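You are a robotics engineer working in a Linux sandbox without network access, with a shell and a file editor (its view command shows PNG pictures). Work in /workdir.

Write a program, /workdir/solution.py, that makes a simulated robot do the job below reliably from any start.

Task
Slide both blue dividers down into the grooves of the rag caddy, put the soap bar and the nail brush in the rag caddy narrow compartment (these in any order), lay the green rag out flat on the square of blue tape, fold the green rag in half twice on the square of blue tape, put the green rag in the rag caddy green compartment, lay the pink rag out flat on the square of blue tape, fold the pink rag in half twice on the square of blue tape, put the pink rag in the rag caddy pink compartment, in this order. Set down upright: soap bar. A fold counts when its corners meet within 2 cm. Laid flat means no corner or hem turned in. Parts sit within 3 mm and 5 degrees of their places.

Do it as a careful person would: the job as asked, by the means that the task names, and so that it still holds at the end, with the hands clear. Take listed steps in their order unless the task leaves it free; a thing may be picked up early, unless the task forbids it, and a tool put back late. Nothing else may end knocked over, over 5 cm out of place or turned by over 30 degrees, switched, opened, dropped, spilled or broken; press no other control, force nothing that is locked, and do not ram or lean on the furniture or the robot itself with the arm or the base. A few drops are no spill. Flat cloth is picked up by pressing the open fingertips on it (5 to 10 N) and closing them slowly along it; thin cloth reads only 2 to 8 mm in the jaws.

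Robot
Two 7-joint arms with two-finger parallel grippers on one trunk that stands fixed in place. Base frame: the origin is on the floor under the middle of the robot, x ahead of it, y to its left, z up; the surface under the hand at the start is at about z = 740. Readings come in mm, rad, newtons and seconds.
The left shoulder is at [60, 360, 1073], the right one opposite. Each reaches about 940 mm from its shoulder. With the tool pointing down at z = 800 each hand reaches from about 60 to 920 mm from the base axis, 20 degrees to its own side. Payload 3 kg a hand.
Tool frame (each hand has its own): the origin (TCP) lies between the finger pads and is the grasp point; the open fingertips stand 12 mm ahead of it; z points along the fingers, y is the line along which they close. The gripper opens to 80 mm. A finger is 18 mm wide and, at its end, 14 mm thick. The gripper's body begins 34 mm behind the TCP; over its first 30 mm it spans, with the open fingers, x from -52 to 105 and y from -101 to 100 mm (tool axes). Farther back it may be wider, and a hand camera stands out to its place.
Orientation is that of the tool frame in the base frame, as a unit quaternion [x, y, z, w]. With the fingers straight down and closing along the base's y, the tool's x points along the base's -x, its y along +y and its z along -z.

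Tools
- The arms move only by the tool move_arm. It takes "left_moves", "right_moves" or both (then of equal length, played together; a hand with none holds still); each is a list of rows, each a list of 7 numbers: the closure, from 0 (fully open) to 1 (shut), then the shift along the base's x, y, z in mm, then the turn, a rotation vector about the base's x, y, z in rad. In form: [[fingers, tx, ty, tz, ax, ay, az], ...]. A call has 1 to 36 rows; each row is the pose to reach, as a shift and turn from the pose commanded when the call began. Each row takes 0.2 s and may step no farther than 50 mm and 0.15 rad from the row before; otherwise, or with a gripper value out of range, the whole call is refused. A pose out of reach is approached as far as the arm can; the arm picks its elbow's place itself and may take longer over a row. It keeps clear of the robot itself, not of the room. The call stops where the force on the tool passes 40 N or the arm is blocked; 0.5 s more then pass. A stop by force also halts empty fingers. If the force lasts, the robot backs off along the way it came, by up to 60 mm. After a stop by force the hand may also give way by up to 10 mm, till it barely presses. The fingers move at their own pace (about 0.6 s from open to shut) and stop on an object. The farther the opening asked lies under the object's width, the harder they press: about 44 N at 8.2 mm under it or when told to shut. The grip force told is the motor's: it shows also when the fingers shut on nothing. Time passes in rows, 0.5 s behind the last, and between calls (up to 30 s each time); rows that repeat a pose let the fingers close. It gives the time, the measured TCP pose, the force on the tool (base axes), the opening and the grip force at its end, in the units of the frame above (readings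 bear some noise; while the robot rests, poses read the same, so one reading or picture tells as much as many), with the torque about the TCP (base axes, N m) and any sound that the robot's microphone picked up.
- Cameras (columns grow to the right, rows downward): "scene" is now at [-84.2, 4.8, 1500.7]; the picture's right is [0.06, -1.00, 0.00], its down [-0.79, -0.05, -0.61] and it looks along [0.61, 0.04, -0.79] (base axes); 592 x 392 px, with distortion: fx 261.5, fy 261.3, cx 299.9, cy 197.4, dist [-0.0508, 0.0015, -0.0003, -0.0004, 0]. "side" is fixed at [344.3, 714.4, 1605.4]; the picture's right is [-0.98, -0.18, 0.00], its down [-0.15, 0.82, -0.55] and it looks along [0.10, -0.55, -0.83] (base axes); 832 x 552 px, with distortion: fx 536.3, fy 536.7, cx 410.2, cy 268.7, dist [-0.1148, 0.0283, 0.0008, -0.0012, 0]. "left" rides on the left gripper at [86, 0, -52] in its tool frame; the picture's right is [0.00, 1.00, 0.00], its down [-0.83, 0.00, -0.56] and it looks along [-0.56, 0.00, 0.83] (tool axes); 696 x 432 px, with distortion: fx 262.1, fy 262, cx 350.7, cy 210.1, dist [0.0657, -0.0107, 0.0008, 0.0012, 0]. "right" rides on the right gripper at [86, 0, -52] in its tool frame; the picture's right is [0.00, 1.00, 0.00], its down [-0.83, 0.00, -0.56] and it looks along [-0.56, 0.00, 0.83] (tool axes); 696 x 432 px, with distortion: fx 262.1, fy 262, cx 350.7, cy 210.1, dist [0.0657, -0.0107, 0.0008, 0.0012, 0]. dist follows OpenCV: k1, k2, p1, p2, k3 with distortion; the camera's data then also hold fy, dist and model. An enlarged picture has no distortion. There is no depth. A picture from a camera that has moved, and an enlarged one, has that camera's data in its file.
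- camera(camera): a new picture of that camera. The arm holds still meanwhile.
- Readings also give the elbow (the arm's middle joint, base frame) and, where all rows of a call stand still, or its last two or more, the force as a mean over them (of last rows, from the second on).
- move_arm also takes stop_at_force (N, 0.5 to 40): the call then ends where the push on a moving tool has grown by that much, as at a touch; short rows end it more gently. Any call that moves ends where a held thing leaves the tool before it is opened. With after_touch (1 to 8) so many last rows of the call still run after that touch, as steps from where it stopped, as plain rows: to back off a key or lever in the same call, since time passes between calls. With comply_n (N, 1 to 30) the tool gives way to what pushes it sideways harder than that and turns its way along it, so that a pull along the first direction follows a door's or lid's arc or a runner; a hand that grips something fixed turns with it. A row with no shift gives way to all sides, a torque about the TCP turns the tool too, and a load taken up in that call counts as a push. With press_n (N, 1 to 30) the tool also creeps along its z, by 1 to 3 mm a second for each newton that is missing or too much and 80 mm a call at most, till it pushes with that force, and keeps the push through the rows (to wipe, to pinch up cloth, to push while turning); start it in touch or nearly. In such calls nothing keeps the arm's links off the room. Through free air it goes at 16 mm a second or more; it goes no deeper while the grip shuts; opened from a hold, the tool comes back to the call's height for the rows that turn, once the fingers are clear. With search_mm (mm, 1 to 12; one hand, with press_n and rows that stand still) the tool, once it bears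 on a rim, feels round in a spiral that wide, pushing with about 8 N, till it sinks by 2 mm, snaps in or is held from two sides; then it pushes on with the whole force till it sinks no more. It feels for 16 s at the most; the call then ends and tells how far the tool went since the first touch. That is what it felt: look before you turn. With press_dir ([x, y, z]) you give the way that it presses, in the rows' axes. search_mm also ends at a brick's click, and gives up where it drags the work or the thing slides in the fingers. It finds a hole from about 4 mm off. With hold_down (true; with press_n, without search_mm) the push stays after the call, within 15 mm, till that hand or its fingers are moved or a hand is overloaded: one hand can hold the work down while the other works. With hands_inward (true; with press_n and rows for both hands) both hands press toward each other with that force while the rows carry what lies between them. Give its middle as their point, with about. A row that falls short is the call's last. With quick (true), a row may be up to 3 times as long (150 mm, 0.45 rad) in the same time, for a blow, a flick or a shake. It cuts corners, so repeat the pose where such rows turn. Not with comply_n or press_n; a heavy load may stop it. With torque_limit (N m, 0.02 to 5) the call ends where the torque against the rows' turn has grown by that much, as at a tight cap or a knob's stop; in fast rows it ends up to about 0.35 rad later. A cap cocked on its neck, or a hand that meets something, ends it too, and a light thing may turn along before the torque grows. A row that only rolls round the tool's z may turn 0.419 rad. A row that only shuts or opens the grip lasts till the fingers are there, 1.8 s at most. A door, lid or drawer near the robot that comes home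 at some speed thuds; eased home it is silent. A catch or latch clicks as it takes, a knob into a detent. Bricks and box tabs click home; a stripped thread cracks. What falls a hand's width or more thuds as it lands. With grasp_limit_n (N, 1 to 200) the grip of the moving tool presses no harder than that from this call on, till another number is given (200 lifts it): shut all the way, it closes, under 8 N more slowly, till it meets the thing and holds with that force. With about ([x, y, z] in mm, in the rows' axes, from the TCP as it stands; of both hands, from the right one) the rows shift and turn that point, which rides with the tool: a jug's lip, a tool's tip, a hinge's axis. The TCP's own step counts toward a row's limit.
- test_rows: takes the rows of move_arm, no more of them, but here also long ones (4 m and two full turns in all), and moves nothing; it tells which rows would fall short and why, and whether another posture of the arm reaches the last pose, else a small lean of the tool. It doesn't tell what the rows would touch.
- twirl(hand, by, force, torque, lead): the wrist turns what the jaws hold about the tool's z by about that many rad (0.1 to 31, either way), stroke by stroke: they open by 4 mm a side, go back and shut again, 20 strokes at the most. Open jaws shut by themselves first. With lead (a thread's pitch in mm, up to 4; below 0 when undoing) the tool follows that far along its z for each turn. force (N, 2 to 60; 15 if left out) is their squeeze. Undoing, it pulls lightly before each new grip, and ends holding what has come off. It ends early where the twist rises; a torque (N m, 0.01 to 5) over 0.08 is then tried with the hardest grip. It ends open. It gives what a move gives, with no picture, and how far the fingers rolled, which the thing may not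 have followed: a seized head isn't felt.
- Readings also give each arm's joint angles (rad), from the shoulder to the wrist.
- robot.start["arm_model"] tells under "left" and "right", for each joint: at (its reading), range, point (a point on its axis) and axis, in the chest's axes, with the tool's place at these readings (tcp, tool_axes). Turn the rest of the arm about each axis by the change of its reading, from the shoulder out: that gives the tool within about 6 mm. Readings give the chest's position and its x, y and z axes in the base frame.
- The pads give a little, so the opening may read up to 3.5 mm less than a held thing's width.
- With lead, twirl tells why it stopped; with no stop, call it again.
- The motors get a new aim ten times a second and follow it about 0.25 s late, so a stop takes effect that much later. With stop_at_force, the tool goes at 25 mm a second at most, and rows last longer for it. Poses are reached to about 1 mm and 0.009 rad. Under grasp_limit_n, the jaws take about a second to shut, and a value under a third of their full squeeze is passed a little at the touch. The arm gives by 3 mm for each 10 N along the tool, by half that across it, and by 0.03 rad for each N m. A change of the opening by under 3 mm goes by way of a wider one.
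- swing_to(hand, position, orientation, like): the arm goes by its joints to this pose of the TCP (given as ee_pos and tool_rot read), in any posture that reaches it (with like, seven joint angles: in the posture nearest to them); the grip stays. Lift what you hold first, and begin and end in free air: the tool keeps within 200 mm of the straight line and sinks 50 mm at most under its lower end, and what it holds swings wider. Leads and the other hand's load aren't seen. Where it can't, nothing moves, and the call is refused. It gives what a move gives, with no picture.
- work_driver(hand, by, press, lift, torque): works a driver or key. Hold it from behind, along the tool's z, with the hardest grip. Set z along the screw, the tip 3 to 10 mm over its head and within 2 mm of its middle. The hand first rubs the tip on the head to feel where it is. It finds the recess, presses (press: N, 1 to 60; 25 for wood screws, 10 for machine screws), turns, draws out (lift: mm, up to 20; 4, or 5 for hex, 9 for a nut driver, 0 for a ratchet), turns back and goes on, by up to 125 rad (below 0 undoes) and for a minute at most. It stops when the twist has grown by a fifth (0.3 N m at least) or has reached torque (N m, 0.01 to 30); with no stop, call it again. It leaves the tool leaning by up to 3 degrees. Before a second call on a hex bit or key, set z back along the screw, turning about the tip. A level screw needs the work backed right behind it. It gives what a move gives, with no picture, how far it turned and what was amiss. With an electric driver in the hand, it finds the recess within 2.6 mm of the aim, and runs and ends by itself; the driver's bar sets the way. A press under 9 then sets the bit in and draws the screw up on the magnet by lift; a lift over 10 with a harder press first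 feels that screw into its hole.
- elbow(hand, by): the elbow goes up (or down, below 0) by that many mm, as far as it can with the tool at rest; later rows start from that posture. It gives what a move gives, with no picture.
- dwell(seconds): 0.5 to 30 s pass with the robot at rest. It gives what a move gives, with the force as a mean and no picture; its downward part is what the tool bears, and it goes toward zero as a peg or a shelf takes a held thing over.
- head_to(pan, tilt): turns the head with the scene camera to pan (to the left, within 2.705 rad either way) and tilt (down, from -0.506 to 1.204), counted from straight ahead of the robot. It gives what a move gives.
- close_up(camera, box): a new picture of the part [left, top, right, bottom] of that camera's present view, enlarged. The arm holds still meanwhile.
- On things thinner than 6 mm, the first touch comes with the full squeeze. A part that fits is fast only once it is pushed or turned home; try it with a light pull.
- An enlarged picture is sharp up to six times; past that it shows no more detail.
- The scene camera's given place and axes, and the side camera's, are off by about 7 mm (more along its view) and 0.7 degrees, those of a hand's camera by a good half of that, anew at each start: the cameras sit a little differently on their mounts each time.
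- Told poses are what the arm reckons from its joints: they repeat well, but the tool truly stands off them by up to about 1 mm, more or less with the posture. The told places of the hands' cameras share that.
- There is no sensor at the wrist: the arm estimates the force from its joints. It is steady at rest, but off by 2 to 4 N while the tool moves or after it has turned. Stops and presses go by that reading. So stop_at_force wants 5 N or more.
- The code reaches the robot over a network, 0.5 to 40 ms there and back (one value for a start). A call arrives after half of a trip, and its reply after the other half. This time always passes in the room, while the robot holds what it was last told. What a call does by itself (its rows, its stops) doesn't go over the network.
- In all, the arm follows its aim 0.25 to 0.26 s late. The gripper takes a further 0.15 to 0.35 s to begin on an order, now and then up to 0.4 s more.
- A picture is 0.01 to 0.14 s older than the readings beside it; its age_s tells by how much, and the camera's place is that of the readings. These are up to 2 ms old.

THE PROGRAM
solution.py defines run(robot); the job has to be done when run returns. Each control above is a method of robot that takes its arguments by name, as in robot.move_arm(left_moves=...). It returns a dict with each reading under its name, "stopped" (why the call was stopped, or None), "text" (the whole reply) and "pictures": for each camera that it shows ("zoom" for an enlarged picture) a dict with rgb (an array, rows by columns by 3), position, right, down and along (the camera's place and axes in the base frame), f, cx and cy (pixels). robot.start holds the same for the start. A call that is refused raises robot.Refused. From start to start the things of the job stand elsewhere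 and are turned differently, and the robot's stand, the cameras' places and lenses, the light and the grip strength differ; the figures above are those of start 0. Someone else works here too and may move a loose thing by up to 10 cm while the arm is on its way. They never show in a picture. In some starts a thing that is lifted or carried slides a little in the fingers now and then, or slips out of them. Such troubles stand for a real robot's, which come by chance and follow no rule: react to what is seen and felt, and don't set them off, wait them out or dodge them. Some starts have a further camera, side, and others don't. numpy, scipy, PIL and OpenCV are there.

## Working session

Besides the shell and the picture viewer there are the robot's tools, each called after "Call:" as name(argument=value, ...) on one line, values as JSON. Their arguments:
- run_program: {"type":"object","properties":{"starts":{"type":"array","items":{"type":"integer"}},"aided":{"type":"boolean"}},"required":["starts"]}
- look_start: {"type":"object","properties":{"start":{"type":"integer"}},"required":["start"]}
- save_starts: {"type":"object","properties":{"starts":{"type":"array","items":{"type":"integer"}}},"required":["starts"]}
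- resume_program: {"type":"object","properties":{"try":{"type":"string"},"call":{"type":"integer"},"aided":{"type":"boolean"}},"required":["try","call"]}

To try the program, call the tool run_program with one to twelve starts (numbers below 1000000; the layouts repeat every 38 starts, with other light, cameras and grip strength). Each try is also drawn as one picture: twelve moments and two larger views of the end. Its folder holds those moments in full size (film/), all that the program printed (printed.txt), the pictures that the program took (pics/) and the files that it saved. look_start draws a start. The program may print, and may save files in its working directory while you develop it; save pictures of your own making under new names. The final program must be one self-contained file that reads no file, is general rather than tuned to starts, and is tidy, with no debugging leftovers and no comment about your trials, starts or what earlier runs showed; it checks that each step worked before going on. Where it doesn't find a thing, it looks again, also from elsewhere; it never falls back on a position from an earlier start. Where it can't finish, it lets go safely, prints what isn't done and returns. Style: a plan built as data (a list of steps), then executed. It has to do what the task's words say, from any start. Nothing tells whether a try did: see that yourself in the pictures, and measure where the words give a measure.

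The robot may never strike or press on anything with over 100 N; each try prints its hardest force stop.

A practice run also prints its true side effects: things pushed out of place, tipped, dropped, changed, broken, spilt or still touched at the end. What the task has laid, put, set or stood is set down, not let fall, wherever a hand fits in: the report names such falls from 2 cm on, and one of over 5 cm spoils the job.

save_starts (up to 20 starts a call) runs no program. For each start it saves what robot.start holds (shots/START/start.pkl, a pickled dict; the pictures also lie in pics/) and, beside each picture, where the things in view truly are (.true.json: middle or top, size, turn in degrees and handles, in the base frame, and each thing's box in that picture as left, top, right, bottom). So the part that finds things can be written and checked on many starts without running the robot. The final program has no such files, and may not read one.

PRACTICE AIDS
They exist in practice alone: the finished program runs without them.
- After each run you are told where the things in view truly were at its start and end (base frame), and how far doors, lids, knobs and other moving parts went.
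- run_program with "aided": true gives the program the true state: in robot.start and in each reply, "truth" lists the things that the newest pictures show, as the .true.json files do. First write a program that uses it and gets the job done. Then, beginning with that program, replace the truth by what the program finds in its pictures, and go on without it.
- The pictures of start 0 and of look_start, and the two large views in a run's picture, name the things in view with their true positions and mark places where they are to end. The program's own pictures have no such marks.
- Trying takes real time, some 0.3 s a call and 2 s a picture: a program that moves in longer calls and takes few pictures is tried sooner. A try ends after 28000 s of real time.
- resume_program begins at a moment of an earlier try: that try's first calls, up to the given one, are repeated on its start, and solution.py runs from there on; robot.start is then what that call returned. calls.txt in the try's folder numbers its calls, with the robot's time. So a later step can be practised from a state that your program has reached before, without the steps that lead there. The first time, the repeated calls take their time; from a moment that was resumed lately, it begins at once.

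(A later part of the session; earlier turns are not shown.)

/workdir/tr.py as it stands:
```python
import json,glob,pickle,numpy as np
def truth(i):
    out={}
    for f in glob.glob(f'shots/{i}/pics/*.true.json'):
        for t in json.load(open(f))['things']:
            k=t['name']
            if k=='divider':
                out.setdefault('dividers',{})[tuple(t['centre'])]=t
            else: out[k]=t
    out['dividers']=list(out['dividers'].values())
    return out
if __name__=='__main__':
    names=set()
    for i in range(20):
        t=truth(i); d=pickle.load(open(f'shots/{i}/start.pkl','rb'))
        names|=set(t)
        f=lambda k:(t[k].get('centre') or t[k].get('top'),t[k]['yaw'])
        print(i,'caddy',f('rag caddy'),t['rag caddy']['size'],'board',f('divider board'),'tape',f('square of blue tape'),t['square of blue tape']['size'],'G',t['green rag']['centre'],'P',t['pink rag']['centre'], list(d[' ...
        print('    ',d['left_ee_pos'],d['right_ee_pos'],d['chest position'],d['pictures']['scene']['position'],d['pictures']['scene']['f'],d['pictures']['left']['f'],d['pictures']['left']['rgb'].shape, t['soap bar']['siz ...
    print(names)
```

```bash
cd /workdir; sed -i "s/f=lambda k:(t\[k\].get('centre') or t\[k\].get('top'),t\[k\]\['yaw'\])/f=lambda k:(t[k].get('centre') or t[k].get('top'),t[k]['yaw']) if k in t else None/" tr.py; python3 tr.py | sed 's/\.0\b//g'; cat shots/4/pics/000_scene.true.json
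```

```text
0 caddy ([506, 347, 760], 117) [180, 400, 40] board ([610, 72, 750], 16) tape ([440, -40, 740], -90) [350, 350] G [355, -306, 757] P [601, -301, 761] ['scene', 'right', 'left', 'side']
     [548.1, 217.9, 1086.7] [521.4, -203.8, 1080.7] [-0.1, -0, 1073.1] [ -84.2    4.8 1500.7] 261.5 262.1 (432, 696, 3) [52, 26, 36] [64, 26, 36] [173, 6, 46]
1 caddy ([593, 296, 760], -100) [180, 400, 40] board ([747, 12, 750], -19) tape ([490, -40, 740], -90) [350, 350] G [420, -421, 760] P [674, -333, 758] ['scene', 'right', 'left', 'side']
     [548.3, 240.9, 1026.2] [592.9, -272, 1064.8] [0, -0, 1072.9] [ -81.1   -3.9 1504.9] 322.1 262.1 (432, 696, 3) [52, 26, 36] [64, 26, 36] [173, 6, 46]
2 caddy ([420, 228, 760], 179) [180, 400, 40] board ([695, -163, 750], 40) tape ([440, -140, 740], -90) [350, 350] G [353, -435, 758] P [575, -434, 759] ['scene', 'right', 'left', 'side']
     [583.9, 31.1, 989.1] [461, -346.1, 1031.2] [0.1, -0.1, 1073] [ -83.6   -7.7 1501.7] 281.4 262.1 (432, 696, 3) [52, 26, 36] [64, 26, 36] [173, 6, 46]
3 caddy ([581, 298, 760], -88) [180, 400, 40] board ([475, 50, 750], 4) tape ([440, -90, 740], -90) [350, 350] G [343, -391, 760] P [554, -365, 760] ['scene', 'right', 'left', 'side']
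     [582.4, 131.5, 984.4] [521.2, -348.8, 993.3] [0.1, 0, 1073.1] [ -85.    -6.9 1500. ] 256.4 262.1 (432, 696, 3) [52, 26, 36] [64, 26, 36] [173, 6, 46]
4 caddy ([596, 117, 760], 175) [180, 400, 40] board None tape ([540, -90, 740], -90) [350, 350] G [478, -372, 758] P [676, -397, 759] ['scene', 'right', 'left', 'side']
     [422.6, 570.9, 993.9] [495.9, -299.4, 996.8] [0.1, -0, 1073.1] [ -79.8   -8.3 1507.2] 304 262.1 (432, 696, 3) [52, 26, 36] [64, 26, 36] [173, 6, 46]
5 caddy ([487, 253, 760], -7) [180, 400, 40] board ([736, -121, 750], -7) tape ([440, -90, 740], -90) [350, 350] G [363, -427, 757] P [531, -476, 757] ['scene', 'right', 'left', 'side']
     [562.7, 169.2, 1091.5] [510.6, -310.8, 999.1] [-0.1, -0, 1072.9] [ -82.6   -4.8 1502.8] 262 262.1 (432, 696, 3) [52, 26, 36] [64, 26, 36] [173, 6, 46]
6 caddy ([485, 325, 760], -81) [180, 400, 40] board ([753, -84, 750], 7) tape ([440, -90, 740], -90) [350, 350] G [362, -323, 758] P [557, -342, 757] ['scene', 'right', 'left', 'side']
     [671.4, 185.1, 1059.9] [473.5, -300, 1088.8] [-0, -0.2, 1073] [ -83.7    7.  1501.7] 277 262.1 (432, 696, 3) [52, 26, 36] [64, 26, 36] [173, 6, 46]
7 caddy ([426, 270, 760], 16) [180, 400, 40] board ([784, 26, 750], -137) tape ([440, -90, 740], -90) [350, 350] G [342, -401, 758] P [551, -442, 756] ['scene', 'right', 'left', 'side']
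     [594.5, 159.3, 1038.8] [463.3, -262.4, 1092] [0, 0, 1073] [-8.3000e+01  9.0000e-01  1.5021e+03] 314.6 262.1 (432, 696, 3) [52, 26, 36] [64, 26, 36] [173, 6, 46]
8 caddy ([353, 32, 760], -165) [180, 400, 40] board ([688, -86, 750], -84) tape ([390, -90, 740], -90) [350, 350] G [272, -387, 759] P [471, -445, 757] ['scene', 'right', 'left', 'side']
     [556.3, 17.4, 1039.6] [499.2, -399.7, 1064.8] [-0, 0, 1073] [ -90.8  -20.5 1496. ] 307.2 262.1 (432, 696, 3) [52, 26, 36] [64, 26, 36] [173, 6, 46]
9 caddy ([537, 158, 760], -92) [180, 400, 40] board ([616, -128, 750], -117) tape ([490, -140, 740], -90) [350, 350] G [408, -467, 757] P [588, -491, 757] ['scene', 'right', 'left', 'side']
     [408.8, 40.3, 1056.5] [474.2, -384.5, 981.8] [-0, 0, 1072.8] [ -86.3  -16.3 1500. ] 274.1 262.1 (432, 696, 3) [52, 26, 36] [64, 26, 36] [173, 6, 46]
10 caddy ([466, 194, 760], -6) [180, 400, 40] board None tape ([390, -40, 740], -90) [350, 350] G [302, -333, 757] P [529, -393, 757] ['scene', 'right', 'left', 'side']
     [562.5, 167.4, 1078.3] [513.1, -384.7, 1050.2] [0, 0, 1073] [ -86.3  -10.1 1498.8] 263.8 262.1 (432, 696, 3) [52, 26, 36] [64, 26, 36] [173, 6, 46]
11 caddy ([587, 206, 760], 129) [180, 400, 40] board ([777, -153, 750], 34) tape ([440, -90, 740], -90) [350, 350] G [377, -422, 760] P [549, -456, 757] ['scene', 'right', 'left', 'side']
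     [667.1, 143.8, 1083.3] [563.3, -347.5, 1033.7] [-0.2, 0, 1073] [ -83.9  -12.3 1502.2] 265.3 262.1 (432, 696, 3) [52, 26, 36] [64, 26, 36] [173, 6, 46]
12 caddy ([577, 291, 760], -73) [180, 400, 40] board ([774, -30, 750], 63) tape ([490, -40, 740], -90) [350, 350] G [403, -366, 758] P [617, -429, 758] ['scene', 'right', 'left', 'side']
     [482.1, 215.6, 1012.6] [604.5, -244.4, 1055.7] [0.1, -0, 1073] [ -81.3    2.3 1504.5] 317.1 262.1 (432, 696, 3) [52, 26, 36] [64, 26, 36] [173, 6, 46]
13 caddy ([612, 223, 760], 75) [180, 400, 40] board None tape ([440, -90, 740], -90) [350, 350] G [351, -393, 757] P [541, -398, 758] ['scene', 'right', 'left', 'side']
     [594.9, 174.9, 1046.4] [419.5, -333, 985.1] [-0.1, 0.1, 1073.2] [ -84.4  -15.4 1502.3] 260.4 262.1 (432, 696, 3) [52, 26, 36] [64, 26, 36] [173, 6, 46]
14 caddy ([627, 323, 760], 68) [180, 400, 40] board ([687, -27, 750], 44) tape ([540, -40, 740], -90) [350, 350] G [446, -351, 759] P [639, -396, 757] ['scene', 'right', 'left', 'side']
     [641.5, 262.1, 1026.3] [580.4, -333.9, 1003.9] [-0.1, -0.2, 1073] [-8.1000e+01 -1.0000e-01  1.5049e+03] 284.5 262.1 (432, 696, 3) [52, 26, 36] [64, 26, 36] [173, 6, 46]
15 caddy ([595, 381, 760], -157) [180, 400, 40] board ([523, 49, 750], -6) tape ([490, -40, 740], -90) [350, 350] G [412, -363, 758] P [646, -340, 758] ['scene', 'right', 'left', 'side']
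     [579.9, 276.4, 992.5] [506.2, -185.8, 1035.5] [0.1, 0.1, 1073.1] [ -83.4    3.4 1501.7] 306.1 262.1 (432, 696, 3) [52, 26, 36] [64, 26, 36] [173, 6, 46]
16 caddy ([470, 263, 760], -31) [180, 400, 40] board ([820, 101, 750], 44) tape ([490, -40, 740], -90) [350, 350] G [400, -414, 757] P [652, -344, 757] ['scene', 'right', 'left', 'side']
     [556.6, 186.5, 1045.6] [569.9, -209.1, 1048.7] [0, -0, 1073.1] [-8.0600e+01 -4.0000e-01  1.5054e+03] 263.1 262.1 (432, 696, 3) [52, 26, 36] [64, 26, 36] [173, 6, 46]
17 caddy ([618, 219, 760], 175) [180, 400, 40] board ([659, -138, 750], -13) tape ([490, -40, 740], -90) [350, 350] G [375, -333, 758] P [591, -348, 758] ['scene', 'right', 'left', 'side']
     [570.1, 109, 1057] [557.4, -315.8, 989.9] [-0.1, 0, 1073.1] [ -82.4   -3.2 1503. ] 255.5 262.1 (432, 696, 3) [52, 26, 36] [64, 26, 36] [173, 6, 46]
18 caddy ([564, 298, 760], -17) [180, 400, 40] board ([732, -12, 750], 4) tape ([540, -90, 740], -90) [350, 350] G [494, -357, 757] P [664, -430, 757] ['scene', 'right', 'left', 'side']
     [502.1, 190.3, 1029.6] [572.2, -297.8, 1027.5] [-0, 0, 1072.9] [ -79.8    3.9 1506.7] 274.4 262.1 (432, 696, 3) [52, 26, 36] [64, 26, 36] [173, 6, 46]
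19 caddy ([538, 204, 760], 160) [180, 400, 40] board ([769, 143, 750], 96) tape ([490, -40, 740], -90) [350, 350] G [391, -340, 759] P [631, -290, 758] ['scene', 'right', 'left', 'side']
     [665, 187.3, 1084.6] [562.7, -344.3, 1025.7] [-0.1, -0.1, 1072.9] [ -83.2    2.7 1501.9] 272.3 262.1 (432, 696, 3) [52, 26, 36] [64, 26, 36] [173, 6, 46]
{'dividers', 'rag caddy', 'pink rag', 'divider board', 'rag caddy narrow compartment', 'soap bar', 'green rag', 'rag caddy pink compartment', 'nail brush', 'square of blue tape', 'rag caddy green compartment'}
{"time_s": 0.0, "things": [{"name": "rag caddy", "centre": [596.0, 117.0, 760.0], "size": [180.0, 400.0, 40.0], "yaw": 175.0, "tilt": 0, "foot_top_z": [740.0, 780.0], "box": [176, 174, 306, 225]}, {"name": "divider", "centre": [883.0, -159.0, 769.0], "size": [173.0, 6.0, 46.0], "yaw": 112.0, "tilt": 0, "foot_top_z": [746.0, 792.0], "box": [296, 126, 336, 149]}, {"name": "divider", "centre": [842.0, -175.0, 769.0], "size": [173.0, 6.0, 46.0], "yaw": 112.0, "tilt": 0, "foot_top_z": [746.0, 792.0], "box": [302, 133, 343, 156]}, {"name": "soap bar", "centre": [813.0, -43.0, 764.0], "size": [52.0, 26.0, 36.0], "yaw": -158.0, "tilt": 0, "foot_top_z": [746.0, 782.0], "box": [283, 144, 295, 160]}, {"name": "rag caddy narrow compartment", "top": [581.0, -56.0, 746.0], "size": [164.0, 38.0], "yaw": 175.0}, {"name": "nail brush", "centre": [790.0, 16.0, 764.0], "size": [64.0, 26.0, 36.0], "yaw": -158.0, "tilt": 0, "foot_top_z": [746.0, 782.0], "box": [267, 148, 279, 166]}, {"name": "green rag", "centre": [478.0, -372.0, 758.0], "corners": [[406.0, -459.0, 741.0], [503.0, -467.0, 756.0], [485.0, -248.0, 741.0], [443.0, -268.0, 749.0]], "top_z": 798.0, "own_corners": [[406.0, -459.0, 741.0], [445.0, -388.0, 741.0], [485.0, -248.0, 741.0],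 [468.0, -427.0, 747.0]], "lies_open": 0.28, "box": [361, 197, 435, 235]}, {"name": "square of blue tape", "top": [540.0, -90.0, 740.0], "size": [350.0, 350.0], "yaw": -90.0}, {"name": "rag caddy green compartment", "top": [606.0, 226.0, 746.0], "size": [164.0, 164.0], "yaw": 175.0}, {"name": "pink rag", "centre": [676.0, -397.0, 759.0], "corners": [[588.0, -350.0, 753.0], [620.0, -527.0, 741.0], [750.0, -390.0, 741.0], [707.0, -299.0, 748.0]], "top_z": 800.0, "own_corners": [[706.0, -436.0, 741.0], [707.0, -299.0, 748.0], [643.0, -296.0, 741.0], [620.0, -527.0, 741.0]], "lies_open": 0.37, "box": [361, 155, 429, 192]}, {"name": "rag caddy pink compartment", "top": [590.0, 53.0, 746.0], "size": [164.0, 164.0], "yaw": 175.0}]}
```

```bash
mkdir -p /workdir/dev && cd /workdir/dev && cat > lib0.py <<'E'
import math, time, pickle
import numpy as np
import cv2
from scipy.spatial.transform import Rotation as Rot

DOWN = np.diag([-1.0, 1.0, -1.0])
def V(*a): return np.array(a, float)
def rz(a): return Rot.from_rotvec([0, 0, a]).as_matrix()
def ry(a): return Rot.from_rotvec([0, a, 0]).as_matrix()
def rx(a): return Rot.from_rotvec([a, 0, 0]).as_matrix()
def down(yaw=0.0, pitch=0.0):
    """pitch>0: fingers lean back toward the camera side (camera looks more steeply down)"""
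    return rz(yaw) @ ry(pitch) @ DOWN
def closure(w): return float(np.clip(1 - w / 80.0, 0, 1))

class Bot:
    def __init__(s, robot):
        s.r = robot
        s.last = robot.start
        s.grip = {h: (1.0 if robot.start[h + '_grip_force'] > 3 else closure(robot.start[h + '_width'])) for h in ('left', 'right')}
        s.t0 = time.time()
    def pos(s, h): return np.array(s.last[h + '_ee_pos'], float)
    def rot(s, h): return Rot.from_quat(s.last[h + '_tool_rot']).as_matrix()
    def force(s, h): return np.array(s.last[h + '_contact_force'], float)
    def width(s, h): return s.last[h + '_width']
    def call(s, name, **kw):
        t = time.time()
        r = getattr(s.r, name)(**kw)
        if 'left_ee_pos' in r: s.last = r
        s.dt = time.time() - t
        return r
    def path(s, paths, step=45.0, turn=0.14, hold=0, **kw):
        """paths: {hand: [(pos, R, closure), ...]} equal lengths; None keeps."""
        cur = {h: (s.pos(h), s.rot(h), s.grip[h]) for h in paths}
        poses = {h: [] for h in paths}
        n = len(next(iter(paths.values())))
        for i in range(n):
            tg = {}
            k = 1
            for h in paths:
                w = paths[h][i]
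                p, R, g = [cur[h][j] if j >= len(w) or w[j] is None else w[j] for j in range(3)]
                p = np.array(p, float)
                tg[h] = (p, R, g)
                st = w[3] if len(w) > 3 else step
                k = max(k, math.ceil(np.linalg.norm(p - cur[h][0]) / st - 1e-6), math.ceil(Rot.from_matrix(R @ cur[h][1].T).magnitude() / turn - 1e-6))
                if len(w) > 4: k = max(k, w[4])
            for h in paths:
                p0, R0, g0 = cur[h]; p, R, g = tg[h]
                rv = Rot.from_matrix(R @ R0.T).as_rotvec()
                for j in range(1, k + 1):
                    u = j / k
                    poses[h].append((p0 + u * (p - p0), Rot.from_rotvec(rv * u).as_matrix() @ R0, g0 + u * (g - g0)))
                cur[h] = tg[h]
        for h in paths: poses[h] += [poses[h][-1]] * hold
        N = len(poses[h]); base = {h: (s.pos(h), s.rot(h)) for h in paths}
        for a in range(0, N, 36):
            rows = {}
            for h in paths:
                p0, R0 = base[h]
                rows[h + '_moves'] = [[float(g), *map(float, p - p0), *map(float, Rot.from_matrix(R @ R0.T).as_rotvec())] for p, R, g in poses[h][a:a + 36]]
                base[h] = poses[h][a:a + 36][-1][:2]
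                s.grip[h] = rows[h + '_moves'][-1][0]
            r = s.call('move_arm', **rows, **kw)
            if r['stopped']: break
        return r
    def go(s, h, p=None, R=None, g=None, **kw):
        return s.path({h: [(p, R, g)]}, **kw)
    def cam(s, c):
        return s.call('camera', camera=c)
    def zoom(s, c, box):
        return s.call('close_up', camera=c, box=[int(b) for b in box])
    def say(s, tag, h=None):
        hs = [h] if h else ['left', 'right']
        print(f"[{s.last['clock']:.1f}s real {time.time()-s.t0:.0f} dt {s.dt:.1f}] {tag}", *[f"| {h[0]} p{np.round(s.pos(h),1).tolist()} F{s.force(h).tolist()} w{s.width(h)} g{s.last[h+'_grip_force']}" for h in hs], s.last['stopped'] or '', flush=True)

def things(r, name):
    t = r['truth']
    if isinstance(t, dict): t = t['things']
    return [x for x in t if x['name'] == name]
def project(pic, P):
    d = np.atleast_2d(P) - pic['position']
    z = d @ pic['along']
    x, y = d @ pic['right'] / z, d @ pic['down'] / z
    if pic.get('dist') is not None:
        k1, k2, p1, p2, k3 = pic['dist']
        r2 = x * x + y * y
        f = 1 + k1 * r2 + k2 * r2 ** 2 + k3 * r2 ** 3
        x, y = x * f + 2 * p1 * x * y + p2 * (r2 + 2 * x * x), y * f + p1 * (r2 + 2 * y * y) + 2 * p2 * x * y
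    return np.stack([pic['f'] * x + pic['cx'], pic.get('fy', pic['f']) * y + pic['cy']], -1)
E
cat > e1.py <<'E'
def run(robot):
    b = Bot(robot)
    print(type(robot.start['truth']), robot.start['truth'])
    G = things(robot.start, 'green rag')[0]
    C = things(robot.start, 'rag caddy')[0]
    B = things(robot.start, 'divider board')[0]
    r = b.go('left', V(*C['centre'][:2], 900) + V(0,0,0), down(math.radians(C['yaw'] - 90))); b.say('over caddy')
    print(r['text']); print(r.keys(), list(r['pictures']))
    r = b.cam('left'); b.say('cam'); print(r['text']); print(r.keys())
    r = b.zoom('left', [174, 108, 522, 324]); b.say('zoom'); print(r['text']); print({k: (v.shape if k == 'rgb' else v) for k, v in r['pictures']['zoom'].items()})
    b.go('left', V(*C['centre'][:2], 850), down(math.radians(C['yaw'] - 180))); b.say('x')
    b.cam('left')
    b.go('left', V(*B['centre'][:2], 860), down(math.radians(B['yaw'] - 90))); b.say('x')
    b.cam('left')
    b.go('left', V(450, 400, 1000), down(0)); b.say('x')
    c = V(*G['centre'])
    b.go('right', c + V(0, 0, 150), down(0)); b.say('over rag')
    b.cam('right')
    b.go('right', V(c[0], c[1], 790)); b.say('low')
    r = b.go('right', V(c[0], c[1], 745), stop_at_force=6); b.say('touch'); print(r['text'])
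    b.path({'right': [(None, None, 1.0, 45, 6)]}, hold=3); b.say('shut')
    b.cam('right')
    b.go('right', V(c[0], c[1], 1120)); b.say('lift')
    r = b.cam('scene'); print(things(r, 'green rag'))
    b.cam('right')
    b.call('dwell', seconds=5); b.say('dwell')
    r = b.cam('side'); print(things(r, 'green rag'))
E
cat lib0.py e1.py > ../solution.py
```

```text
(no output)
```

Call:
run_program(starts=[0], aided=true)

```text
start 0: the program ran to its end; ended at 34 s after 19 calls; force stops 0; side effects: rag green is still touched; picture: runs/002_start0/film.png
truly, at the start (base frame, mm): rag caddy middle [506.0, 347.0, 760.0], turned 117.0 degrees; divider middle [553.0, 33.0, 769.0], turned 16.0 degrees; divider middle [541.0, 76.0, 769.0], turned 16.0 degrees; soap bar middle [676.0, 90.0, 764.0], turned 106.0 degrees; rag caddy narrow compartment top [351.0, 269.0, 746.0], turned 117.0 degrees; nail brush middle [737.0, 107.0, 764.0], turned 106.0 degrees; green rag middle [355.0, -306.0, 757.0], its own corners [[285.0, -381.0, 741.0], [346.0, -305.0, 741.0], [380.0, -184.0, 741.0], [313.0, -342.0, 742.0]], 26% lying open; square of blue tape top [440.0, -40.0, 740.0], turned -90.0 degrees; rag caddy green compartment top [604.0, 395.0, 746.0], turned 117.0 degrees; pink rag middle [601.0, -301.0, 761.0], its own corners [[634.0, -337.0, 746.0], [663.0, -238.0, 766.0], [635.0, -250.0, 762.0], [533.0, -394.0, 741.0]], 29% lying open; rag caddy pink compartment top [449.0, 318.0, 746.0], turned 117.0 degrees; divider board middle [610.0, 72.0, 750.0], turned 16.0 degrees
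truly, at the end (base frame, mm): rag caddy middle [506.0, 347.0, 760.0], turned 117.0 degrees; divider middle [553.0, 33.0, 769.0], turned 16.0 degrees; divider middle [541.0, 76.0, 769.0], turned 16.0 degrees; soap bar middle [676.0, 90.0, 764.0], turned 106.0 degrees; rag caddy narrow compartment top [351.0, 269.0, 746.0], turned 117.0 degrees; nail brush middle [737.0, 107.0, 764.0], turned 106.0 degrees; green rag middle [352.0, -305.0, 1099.0], its own corners [[297.0, -308.0, 1042.0], [336.0, -306.0, 1096.0], [366.0, -266.0, 1009.0], [307.0, -312.0, 1094.0]], 11% lying open; square of blue tape top [440.0, -40.0, 740.0], turned -90.0 degrees; rag caddy green compartment top [604.0, 395.0, 746.0], turned 117.0 degrees; pink rag middle [601.0, -301.0, 761.0], its own corners [[634.0, -337.0, 746.0], [663.0, -238.0, 766.0], [635.0, -250.0, 762.0], [533.0, -394.0, 741.0]], 29% lying open; rag caddy pink compartment top [449.0, 318.0, 746.0], turned 117.0 degrees; divider board middle [610.0, 72.0, 750.0], turned 16.0 degrees
 g0.0 
[13.7s real 16 dt 1.9] low | l p[449.9, 400.3, 999.5] F[1.1, -0.2, -0.2] w79.9 g0.0 | r p[355.5, -305.6, 791.2] F[-0.6, 0.6, -0.1] w79.9 g0.0 
[15.9s real 21 dt 5.7] touch | l p[450.1, 400.1, 999.5] F[0.2, -1.2, -0.4] w79.9 g0.0 | r p[355.5, -306.1, 758.4] F[0.8, -1.2, 3.2] w79.9 g0.0 stopped in row 2 (right hand): the force on the tool changed by as much as was asked; the commanded pose now lies on the row's line, as far along as the tool got
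clock: 15.9
left_ee_pos: [450.1, 400.1, 999.5]
left_tool_rot: [0.0, 1.0, 0.0, 0.0]
left_contact_force: [0.2, -1.2, -0.4]
left_torque: [0.16, 0.19, -0.25]
left_width: 79.9
left_grip_force: 0.0
left_joint angles: [-0.061, -0.375, -0.042, 2.665, -0.021, 0.852, -0.086]
left_elbow: [20.9, 361.0, 1397.1]
right_ee_pos: [355.5, -306.1, 758.4]
right_tool_rot: [0.001, 1.0, 0.001, 0.001]
right_contact_force: [0.8, -1.2, 3.2]
right_torque: [0.3, 0.27, -0.07]
right_width: 79.9
right_grip_force: 0.0
right_joint angles: [0.183, 0.283, -0.15, 2.93, -0.56, -0.084, 0.599]
right_elbow: [225.9, -341.9, 1354.0]
right joints allow a turn about the tool's z of: [2.793, -4.887]
chest position: [-0.1, -0.0, 1073.1]
chest axes: [[1.0, 0.0, 0.0001], [0.0, 1.0, 0.0], [-0.0001, 0.0, 1.0]]
head pan, tilt: [0.061, 0.911]
stopped in row 2 (right hand): the force on the tool changed by as much as was asked; the commanded pose now lies on the row's line, as far along as the tool got
[26.0s real 63 dt 41.7] shut | l p[450.1, 400.2, 999.4] F[-0.6, -1.2, 0.1] w79.9 g0.0 | r p[356.0, -306.5, 760.0] F[2.6, 1.8, 5.2] w8.3 g22.1 
[28.7s real 76 dt 11.3] lift | l p[450.4, 400.0, 999.3] F[0.6, 0.0, -0.6] w79.9 g0.0 | r p[354.4, -306.1, 1117.3] F[1.1, -0.5, 1.2] w6.5 g14.3 
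[{'name': 'green rag', 'centre': [352.0, -305.0, 1098.0], 'corners': [[295.0, -304.0, 1068.0], [367.0, -349.0, 1073.0], [403.0, -315.0, 1121.0], [334.0, -242.0, 1055.0]], 'top_z': 1144.0, 'own_corners': [[299.0, -306.0, 1041.0], [336.0, -306.0, 1096.0], [366.0, -268.0, 1008.0], [307.0, -312.0, 1094.0]], 'lies_open': 0.11}]
[34.3s real 95 dt 17.5] dwell | l p[450.2, 400.1, 999.3] F[0.2, 0.1, 0.2] w79.9 g0.0 | r p[354.6, -306.1, 1117.8] F[-0.4, 0.5, 1.2] w6.5 g15.1 
[{'name': 'green rag', 'centre': [352.0, -305.0, 1099.0], 'corners': [[295.0, -306.0, 1068.0], [367.0, -349.0, 1073.0], [403.0, -315.0, 1122.0], [335.0, -241.0, 1056.0]], 'top_z': 1144.0, 'own_corners': [[297.0, -308.0, 1042.0], [336.0, -306.0, 1096.0], [366.0, -266.0, 1009.0], [307.0, -312.0, 1094.0]], 'lies_open': 0.11}]
```

```bash
cd /workdir; ls runs/002_start0 runs/002_start0/*/; cat runs/002_start0/calls.txt; cut -c1-400 runs/002_start0/printed.txt | head -90 | grep -v -E '^(left_|right_|chest|head)'
```

```text
runs/002_start0:
calls.txt
film
film.png
pics
printed.txt
solution.py

runs/002_start0/film/:
00_0s.png
01_7s.png
02_7s.png
03_12s.png
04_12s.png
05_26s.png
06_26s.png
07_29s.png
08_29s.png
09_34s.png
10_34s.png
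11_34s.png

runs/002_start0/pics/:
000_left.json
000_left.png
000_right.json
000_right.png
000_scene.json
000_scene.png
000_side.json
000_side.png
002_left.json
002_left.png
003_zoom.json
003_zoom.png
005_left.json
005_left.png
008_left.json
008_left.png
012_right.json
012_right.png
017_right.json
017_right.png
019_scene.json
019_scene.png
020_right.json
020_right.png
023_side.json
023_side.png
1 1.8 s move_arm
2 1.8 s camera
3 1.9 s close_up
4 4.8 s move_arm
5 4.8 s camera
6 7.0 s move_arm
7 7.0 s camera
8 10.4 s move_arm
9 12.1 s move_arm
10 12.1 s camera
11 13.7 s move_arm
12 15.9 s move_arm
13 26.0 s move_arm
14 26.1 s camera
15 28.7 s move_arm
16 28.8 s camera
17 28.8 s camera
18 34.3 s dwell
19 34.4 s camera
<class 'list'> [{'name': 'rag caddy', 'centre': [506.0, 347.0, 760.0], 'size': [180.0, 400.0, 40.0], 'yaw': 117.0, 'tilt': 0, 'foot_top_z': [740.0, 780.0]}, {'name': 'divider', 'centre': [553.0, 33.0, 769.0], 'size': [173.0, 6.0, 46.0], 'yaw': 16.0, 'tilt': 0, 'foot_top_z': [746.0, 792.0]}, {'name': 'divider', 'centre': [541.0, 76.0, 769.0], 'size': [173.0, 6.0, 46.0], 'yaw': 16.0, 'tilt': 0, 'foo
[1.8s real 1 dt 1.5] over caddy | l p[506.0, 347.1, 899.6] F[0.9, -0.9, -0.2] w79.9 g0.0 | r p[521.3, -204.0, 1080.7] F[-0.2, -1.8, 0.4] w79.9 g0.0 
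clock: 1.8
left joints allow a turn about the tool's z of: [4.014, -1.571]
dict_keys(['stopped', 'text', 'clock', 'left_ee_pos', 'left_tool_rot', 'left_contact_force', 'left_torque', 'left_width', 'left_grip_force', 'left_joint angles', 'left_elbow', 'right_ee_pos', 'right_tool_rot', 'right_contact_force', 'right_torque', 'right_width', 'right_grip_force', 'right_joint angles', 'right_elbow', "left joints allow a turn about the tool's z of", 'chest position', 'chest axes
[1.8s real 2 dt 0.9] cam | l p[506.0, 347.1, 899.6] F[0.9, -0.9, -0.2] w79.9 g0.0 | r p[521.3, -204.0, 1080.7] F[-0.2, -1.8, 0.4] w79.9 g0.0 
taken
dict_keys(['stopped', 'text', 'taken', 'truth', 'pictures'])
[1.8s real 3 dt 0.6] zoom | l p[506.0, 347.1, 899.6] F[0.9, -0.9, -0.2] w79.9 g0.0 | r p[521.3, -204.0, 1080.7] F[-0.2, -1.8, 0.4] w79.9 g0.0 
2.03 times; it has an f, cx and cy of its own
{'position': array([428.2, 308.1, 951. ]), 'right': array([-4.533e-01,  8.914e-01, -6.000e-04]), 'down': array([0.7375, 0.3754, 0.5614]), 'along': array([ 0.5006,  0.254 , -0.8276]), 'f': 532.3, 'cx': 353.7, 'cy': 205.6, 'age_s': 0.021, 'rgb': (434, 696, 3)}
[4.8s real 5 dt 2.3] x | l p[506.2, 346.8, 850.3] F[1.5, -1.1, 1.5] w79.9 g0.1 | r p[521.3, -203.8, 1080.7] F[-0.8, 2.3, 0.7] w79.9 g0.0 
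[7.0s real 8 dt 1.8] x | l p[610.6, 71.5, 860.8] F[1.7, -2.9, 0.3] w79.9 g0.1 | r p[521.3, -204.1, 1080.6] F[-2.0, 2.1, 0.1] w79.9 g0.1 
[10.4s real 12 dt 2.4] x | l p[449.8, 400.0, 999.6] F[0.1, 0.1, -1.0] w79.9 g0.1 | r p[521.3, -203.8, 1080.6] F[0.6, 0.7, 1.2] w79.9 g0.0 
[12.1s real 13 dt 1.2] over rag | l p[450.3, 400.2, 999.4] F[-0.4, -1.2, 0.1] w79.9 g0.1 | r p[354.3, -306.1, 906.6] F[-0.4, 1.6, 0.8] w79.9 g0.0 
[13.7s real 16 dt 1.9] low | l p[449.9, 400.3, 999.5] F[1.1, -0.2, -0.2] w79.9 g0.0 | r p[355.5, -305.6, 791.2] F[-0.6, 0.6, -0.1] w79.9 g0.0 
[15.9s real 21 dt 5.7] touch | l p[450.1, 400.1, 999.5] F[0.2, -1.2, -0.4] w79.9 g0.0 | r p[355.5, -306.1, 758.4] F[0.8, -1.2, 3.2] w79.9 g0.0 stopped in row 2 (right hand): the force on the tool changed by as much as was asked; the commanded pose now lies on the row's line, as far along as the tool got
clock: 15.9
right joints allow a turn about the tool's z of: [2.793, -4.887]
stopped in row 2 (right hand): the force on the tool changed by as much as was asked; the commanded pose now lies on the row's line, as far along as the tool got
[26.0s real 63 dt 41.7] shut | l p[450.1, 400.2, 999.4] F[-0.6, -1.2, 0.1] w79.9 g0.0 | r p[356.0, -306.5, 760.0] F[2.6, 1.8, 5.2] w8.3 g22.1 
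[28.7s real 76 dt 11.3] lift | l p[450.4, 400.0, 999.3] F[0.6, 0.0, -0.6] w79.9 g0.0 | r p[354.4, -306.1, 1117.3] F[1.1, -0.5, 1.2] w6.5 g14.3 
[{'name': 'green rag', 'centre': [352.0, -305.0, 1098.0], 'corners': [[295.0, -304.0, 1068.0], [367.0, -349.0, 1073.0], [403.0, -315.0, 1121.0], [334.0, -242.0, 1055.0]], 'top_z': 1144.0, 'own_corners': [[299.0, -306.0, 1041.0], [336.0, -306.0, 1096.0], [366.0, -268.0, 1008.0], [307.0, -312.0, 1094.0]], 'lies_open': 0.11}]
[34.3s real 95 dt 17.5] dwell | l p[450.2, 400.1, 999.3] F[0.2, 0.1, 0.2] w79.9 g0.0 | r p[354.6, -306.1, 1117.8] F[-0.4, 0.5, 1.2] w6.5 g15.1 
[{'name': 'green rag', 'centre': [352.0, -305.0, 1099.0], 'corners': [[295.0, -306.0, 1068.0], [367.0, -349.0, 1073.0], [403.0, -315.0, 1122.0], [335.0, -241.0, 1056.0]], 'top_z': 1144.0, 'own_corners': [[297.0, -308.0, 1042.0], [336.0, -306.0, 1096.0], [366.0, -266.0, 1009.0], [307.0, -312.0, 1094.0]], 'lies_open': 0.11}]
```

View /workdir/runs/002_start0/film.png

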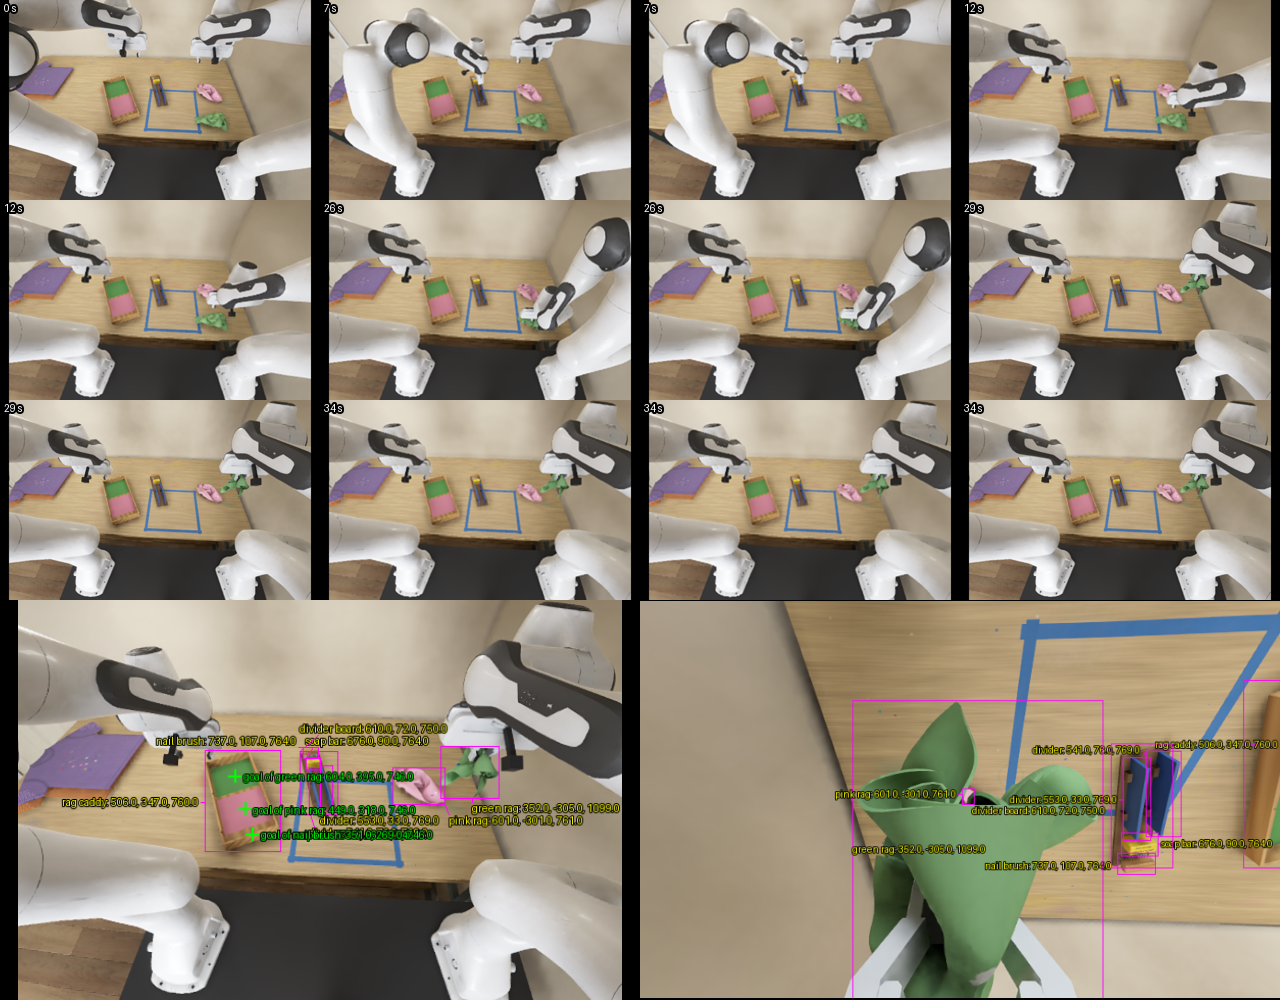

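```bash
cd /workdir; cat > dev/mont.py <<'E'
import sys,cv2,numpy as np
def mont(files,cols=2,w=696,out='/tmp/m.png',label=True):
    ims=[]
    for f in files:
        im=cv2.imread(f) if isinstance(f,str) else f
        h=int(round(im.shape[0]*w/im.shape[1]))
        im=cv2.resize(im,(w,h),interpolation=cv2.INTER_AREA if im.shape[1]>w else cv2.INTER_CUBIC)
        if label and isinstance(f,str):
            p=f.split('/'); t=(p[-3][:3]+p[-3][9:] if len(p)>2 and p[-2] in('pics','film') else '')+' '+p[-1][:-4]
            cv2.putText(im,t,(4,14),0,0.5,(0,0,0),3);cv2.putText(im,t,(4,14),0,0.5,(0,255,255),1)
        ims.append(im)
    rows=[]
    for i in range(0,len(ims),cols):
        r=ims[i:i+cols]; H=max(x.shape[0] for x in r)
        r=[np.pad(x,((0,H-x.shape[0]),(0,0),(0,0))) for x in r]+[np.zeros((H,w,3),np.uint8)]*(cols-len(r))
        rows.append(np.hstack(r))
    cv2.imwrite(out,np.vstack(rows))
if __name__=='__main__':
    mont(sys.argv[3:],int(sys.argv[1]),int(sys.argv[2]))
E
cd runs/002_start0/pics; python3 /workdir/dev/mont.py 2 696 002_left.png 005_left.png 008_left.png 012_right.png 017_right.png 023_side.png
```

```text
(no output)
```

View /tmp/m.png

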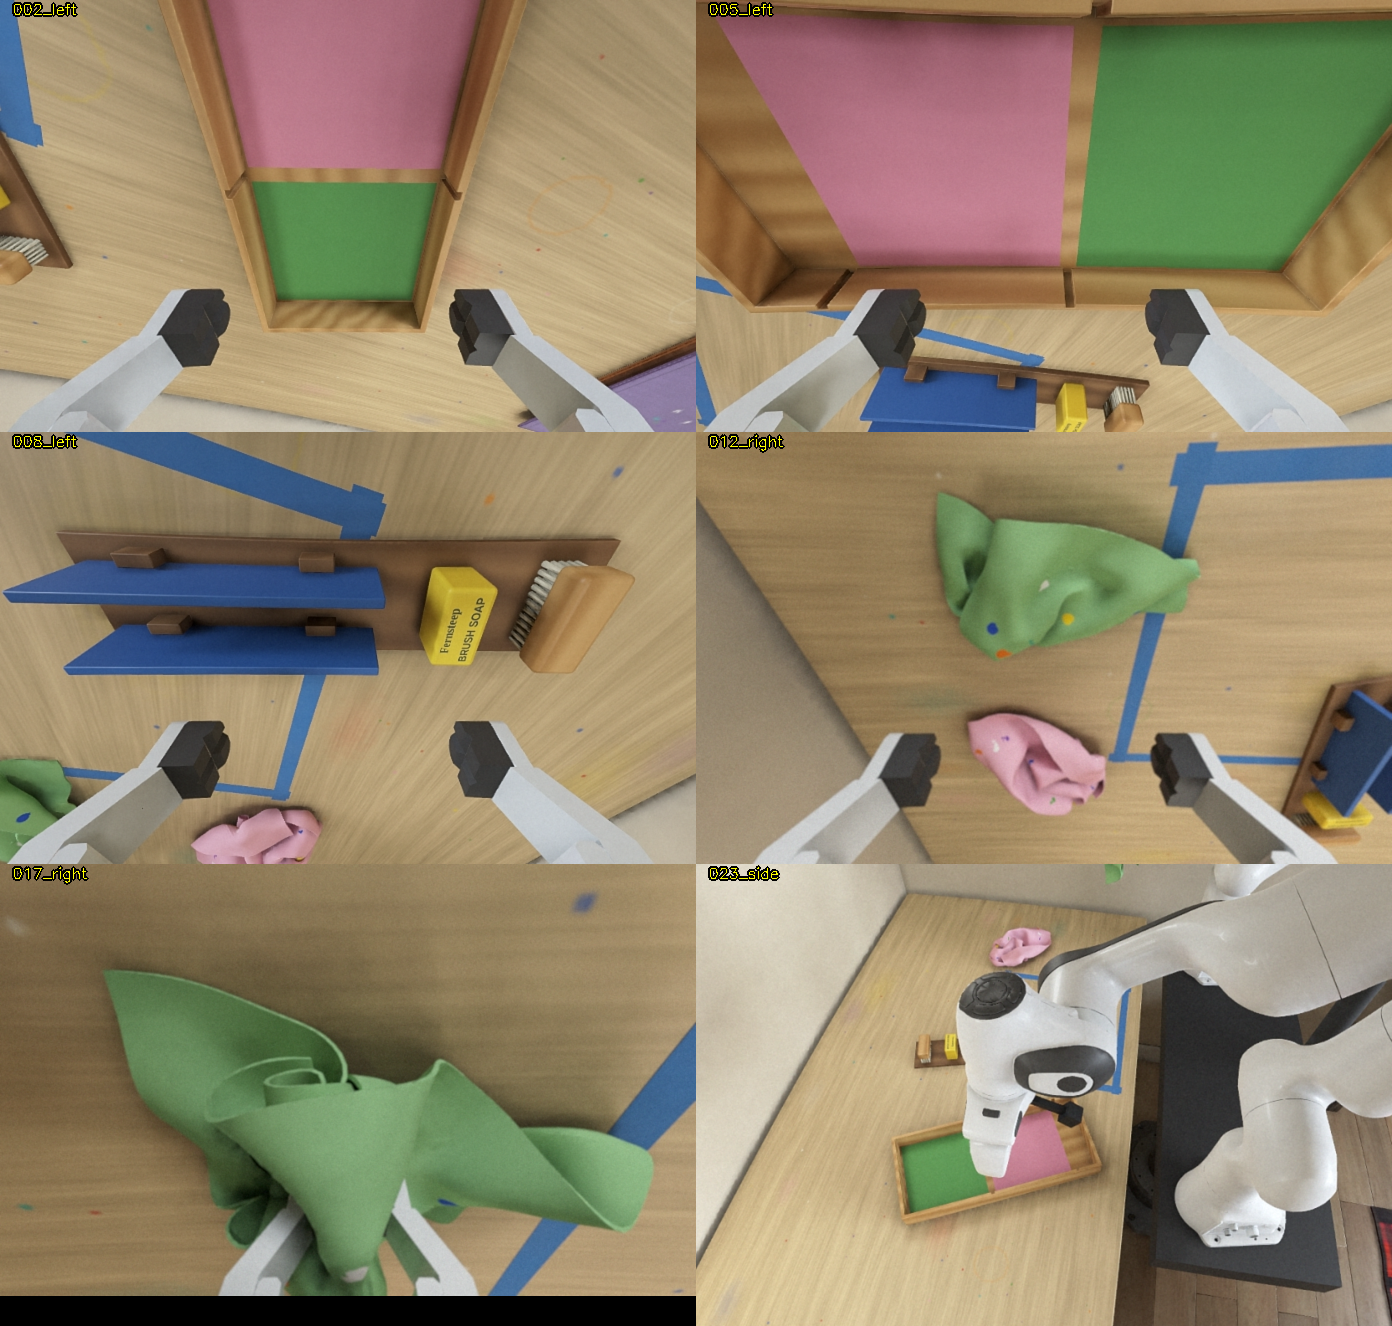

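```bash
cd /workdir/dev; which gcc g++ cc clang; pip list 2>/dev/null | head -40; cat >> lib0.py <<'E'

def zoom_at(b, cam, pic, P, half):
    """close-up of the point P with a field of +-half mm"""
    u, v = project(pic, P)[0]
    H, W = pic['rgb'].shape[:2]
    hp = pic['f'] * half / ((P - pic['position']) @ pic['along'])
    l, t, r, bb = max(0, u - hp), max(0, v - hp), min(W, u + hp), min(H, v + hp)
    return b.zoom(cam, [l, t, r, bb])
def showrag(r, name='green rag'):
    t = things(r, name)
    if not t: print('   not seen'); return None
    t = t[0]; c = np.array(t['own_corners'])
    print('   ', name, 'corners', c.astype(int).tolist(), 'sides', np.round(np.linalg.norm(c - np.roll(c, -1, 0), axis=1)).astype(int).tolist(), 'open', t['lies_open'], 'top', t['top_z'], flush=True)
    return c
def wrap(a, p=2 * math.pi): return (a + p / 2) % p - p / 2
E
cat > e2.py <<'E'
def run(robot):
    b = Bot(robot)
    G = things(robot.start, 'green rag')[0]
    T = V(*things(robot.start, 'square of blue tape')[0]['top'])
    c = V(*G['centre']); oc = np.array(G['own_corners'])
    k = np.argmax(np.linalg.norm(oc[:, :2] - c[:2], axis=1))
    p = oc[k]; d = (c - p); d[2] = 0; d /= np.linalg.norm(d)
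    q = p + 18 * d
    yaw = wrap(math.atan2(d[1], d[0]), math.pi)
    b.path({'right': [(V(q[0], q[1], 860), down(yaw), closure(50))], 'left': [(V(450, 450, 1050), down(0), 0)]}); b.say('over')
    b.cam('right')
    b.go('right', V(q[0], q[1], 765)); b.say('low')
    r = b.go('right', V(q[0], q[1], 745), stop_at_force=6); b.say('touch', 'right')
    b.go('right', g=1.0); b.say('shut', 'right')
    b.cam('right')
    b.path({'right': [(V(q[0], q[1], 1000),), (V(T[0], T[1] - 100, 1230), down(0))]}, hold=3); b.say('lift', 'right')
    r = b.cam('scene'); showrag(r)
    zoom_at(b, 'scene', r['pictures']['scene'], V(T[0], T[1] - 100, 1020), 260)
    b.cam('right')
    b.go('right', R=down(1.57), hold=2); b.say('turn', 'right')
    r = zoom_at(b, 'scene', r['pictures']['scene'], V(T[0], T[1] - 100, 1020), 260); showrag(r)
    b.path({'right': [(V(T[0], T[1] + 200, 1200),), (V(T[0], T[1] + 180, 1120),), (V(T[0], T[1] - 150, 800),), (V(T[0], T[1] - 220, 765),)]}); b.say('lay', 'right')
    b.path({'right': [(None, None, closure(50)), (V(T[0], T[1] - 250, 1000),)]}); b.say('let go', 'right')
    r = b.cam('scene'); showrag(r)
    zoom_at(b, 'scene', r['pictures']['scene'], T, 300)
    b.cam('right')
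E
cat lib0.py e2.py > ../solution.py
```

```text
which: no gcc in (/usr/local/sbin:/usr/local/bin:/usr/sbin:/usr/bin:/sbin:/bin)
which: no g++ in (/usr/local/sbin:/usr/local/bin:/usr/sbin:/usr/bin:/sbin:/bin)
which: no cc in (/usr/local/sbin:/usr/local/bin:/usr/sbin:/usr/bin:/sbin:/bin)
which: no clang in (/usr/local/sbin:/usr/local/bin:/usr/sbin:/usr/bin:/sbin:/bin)
```

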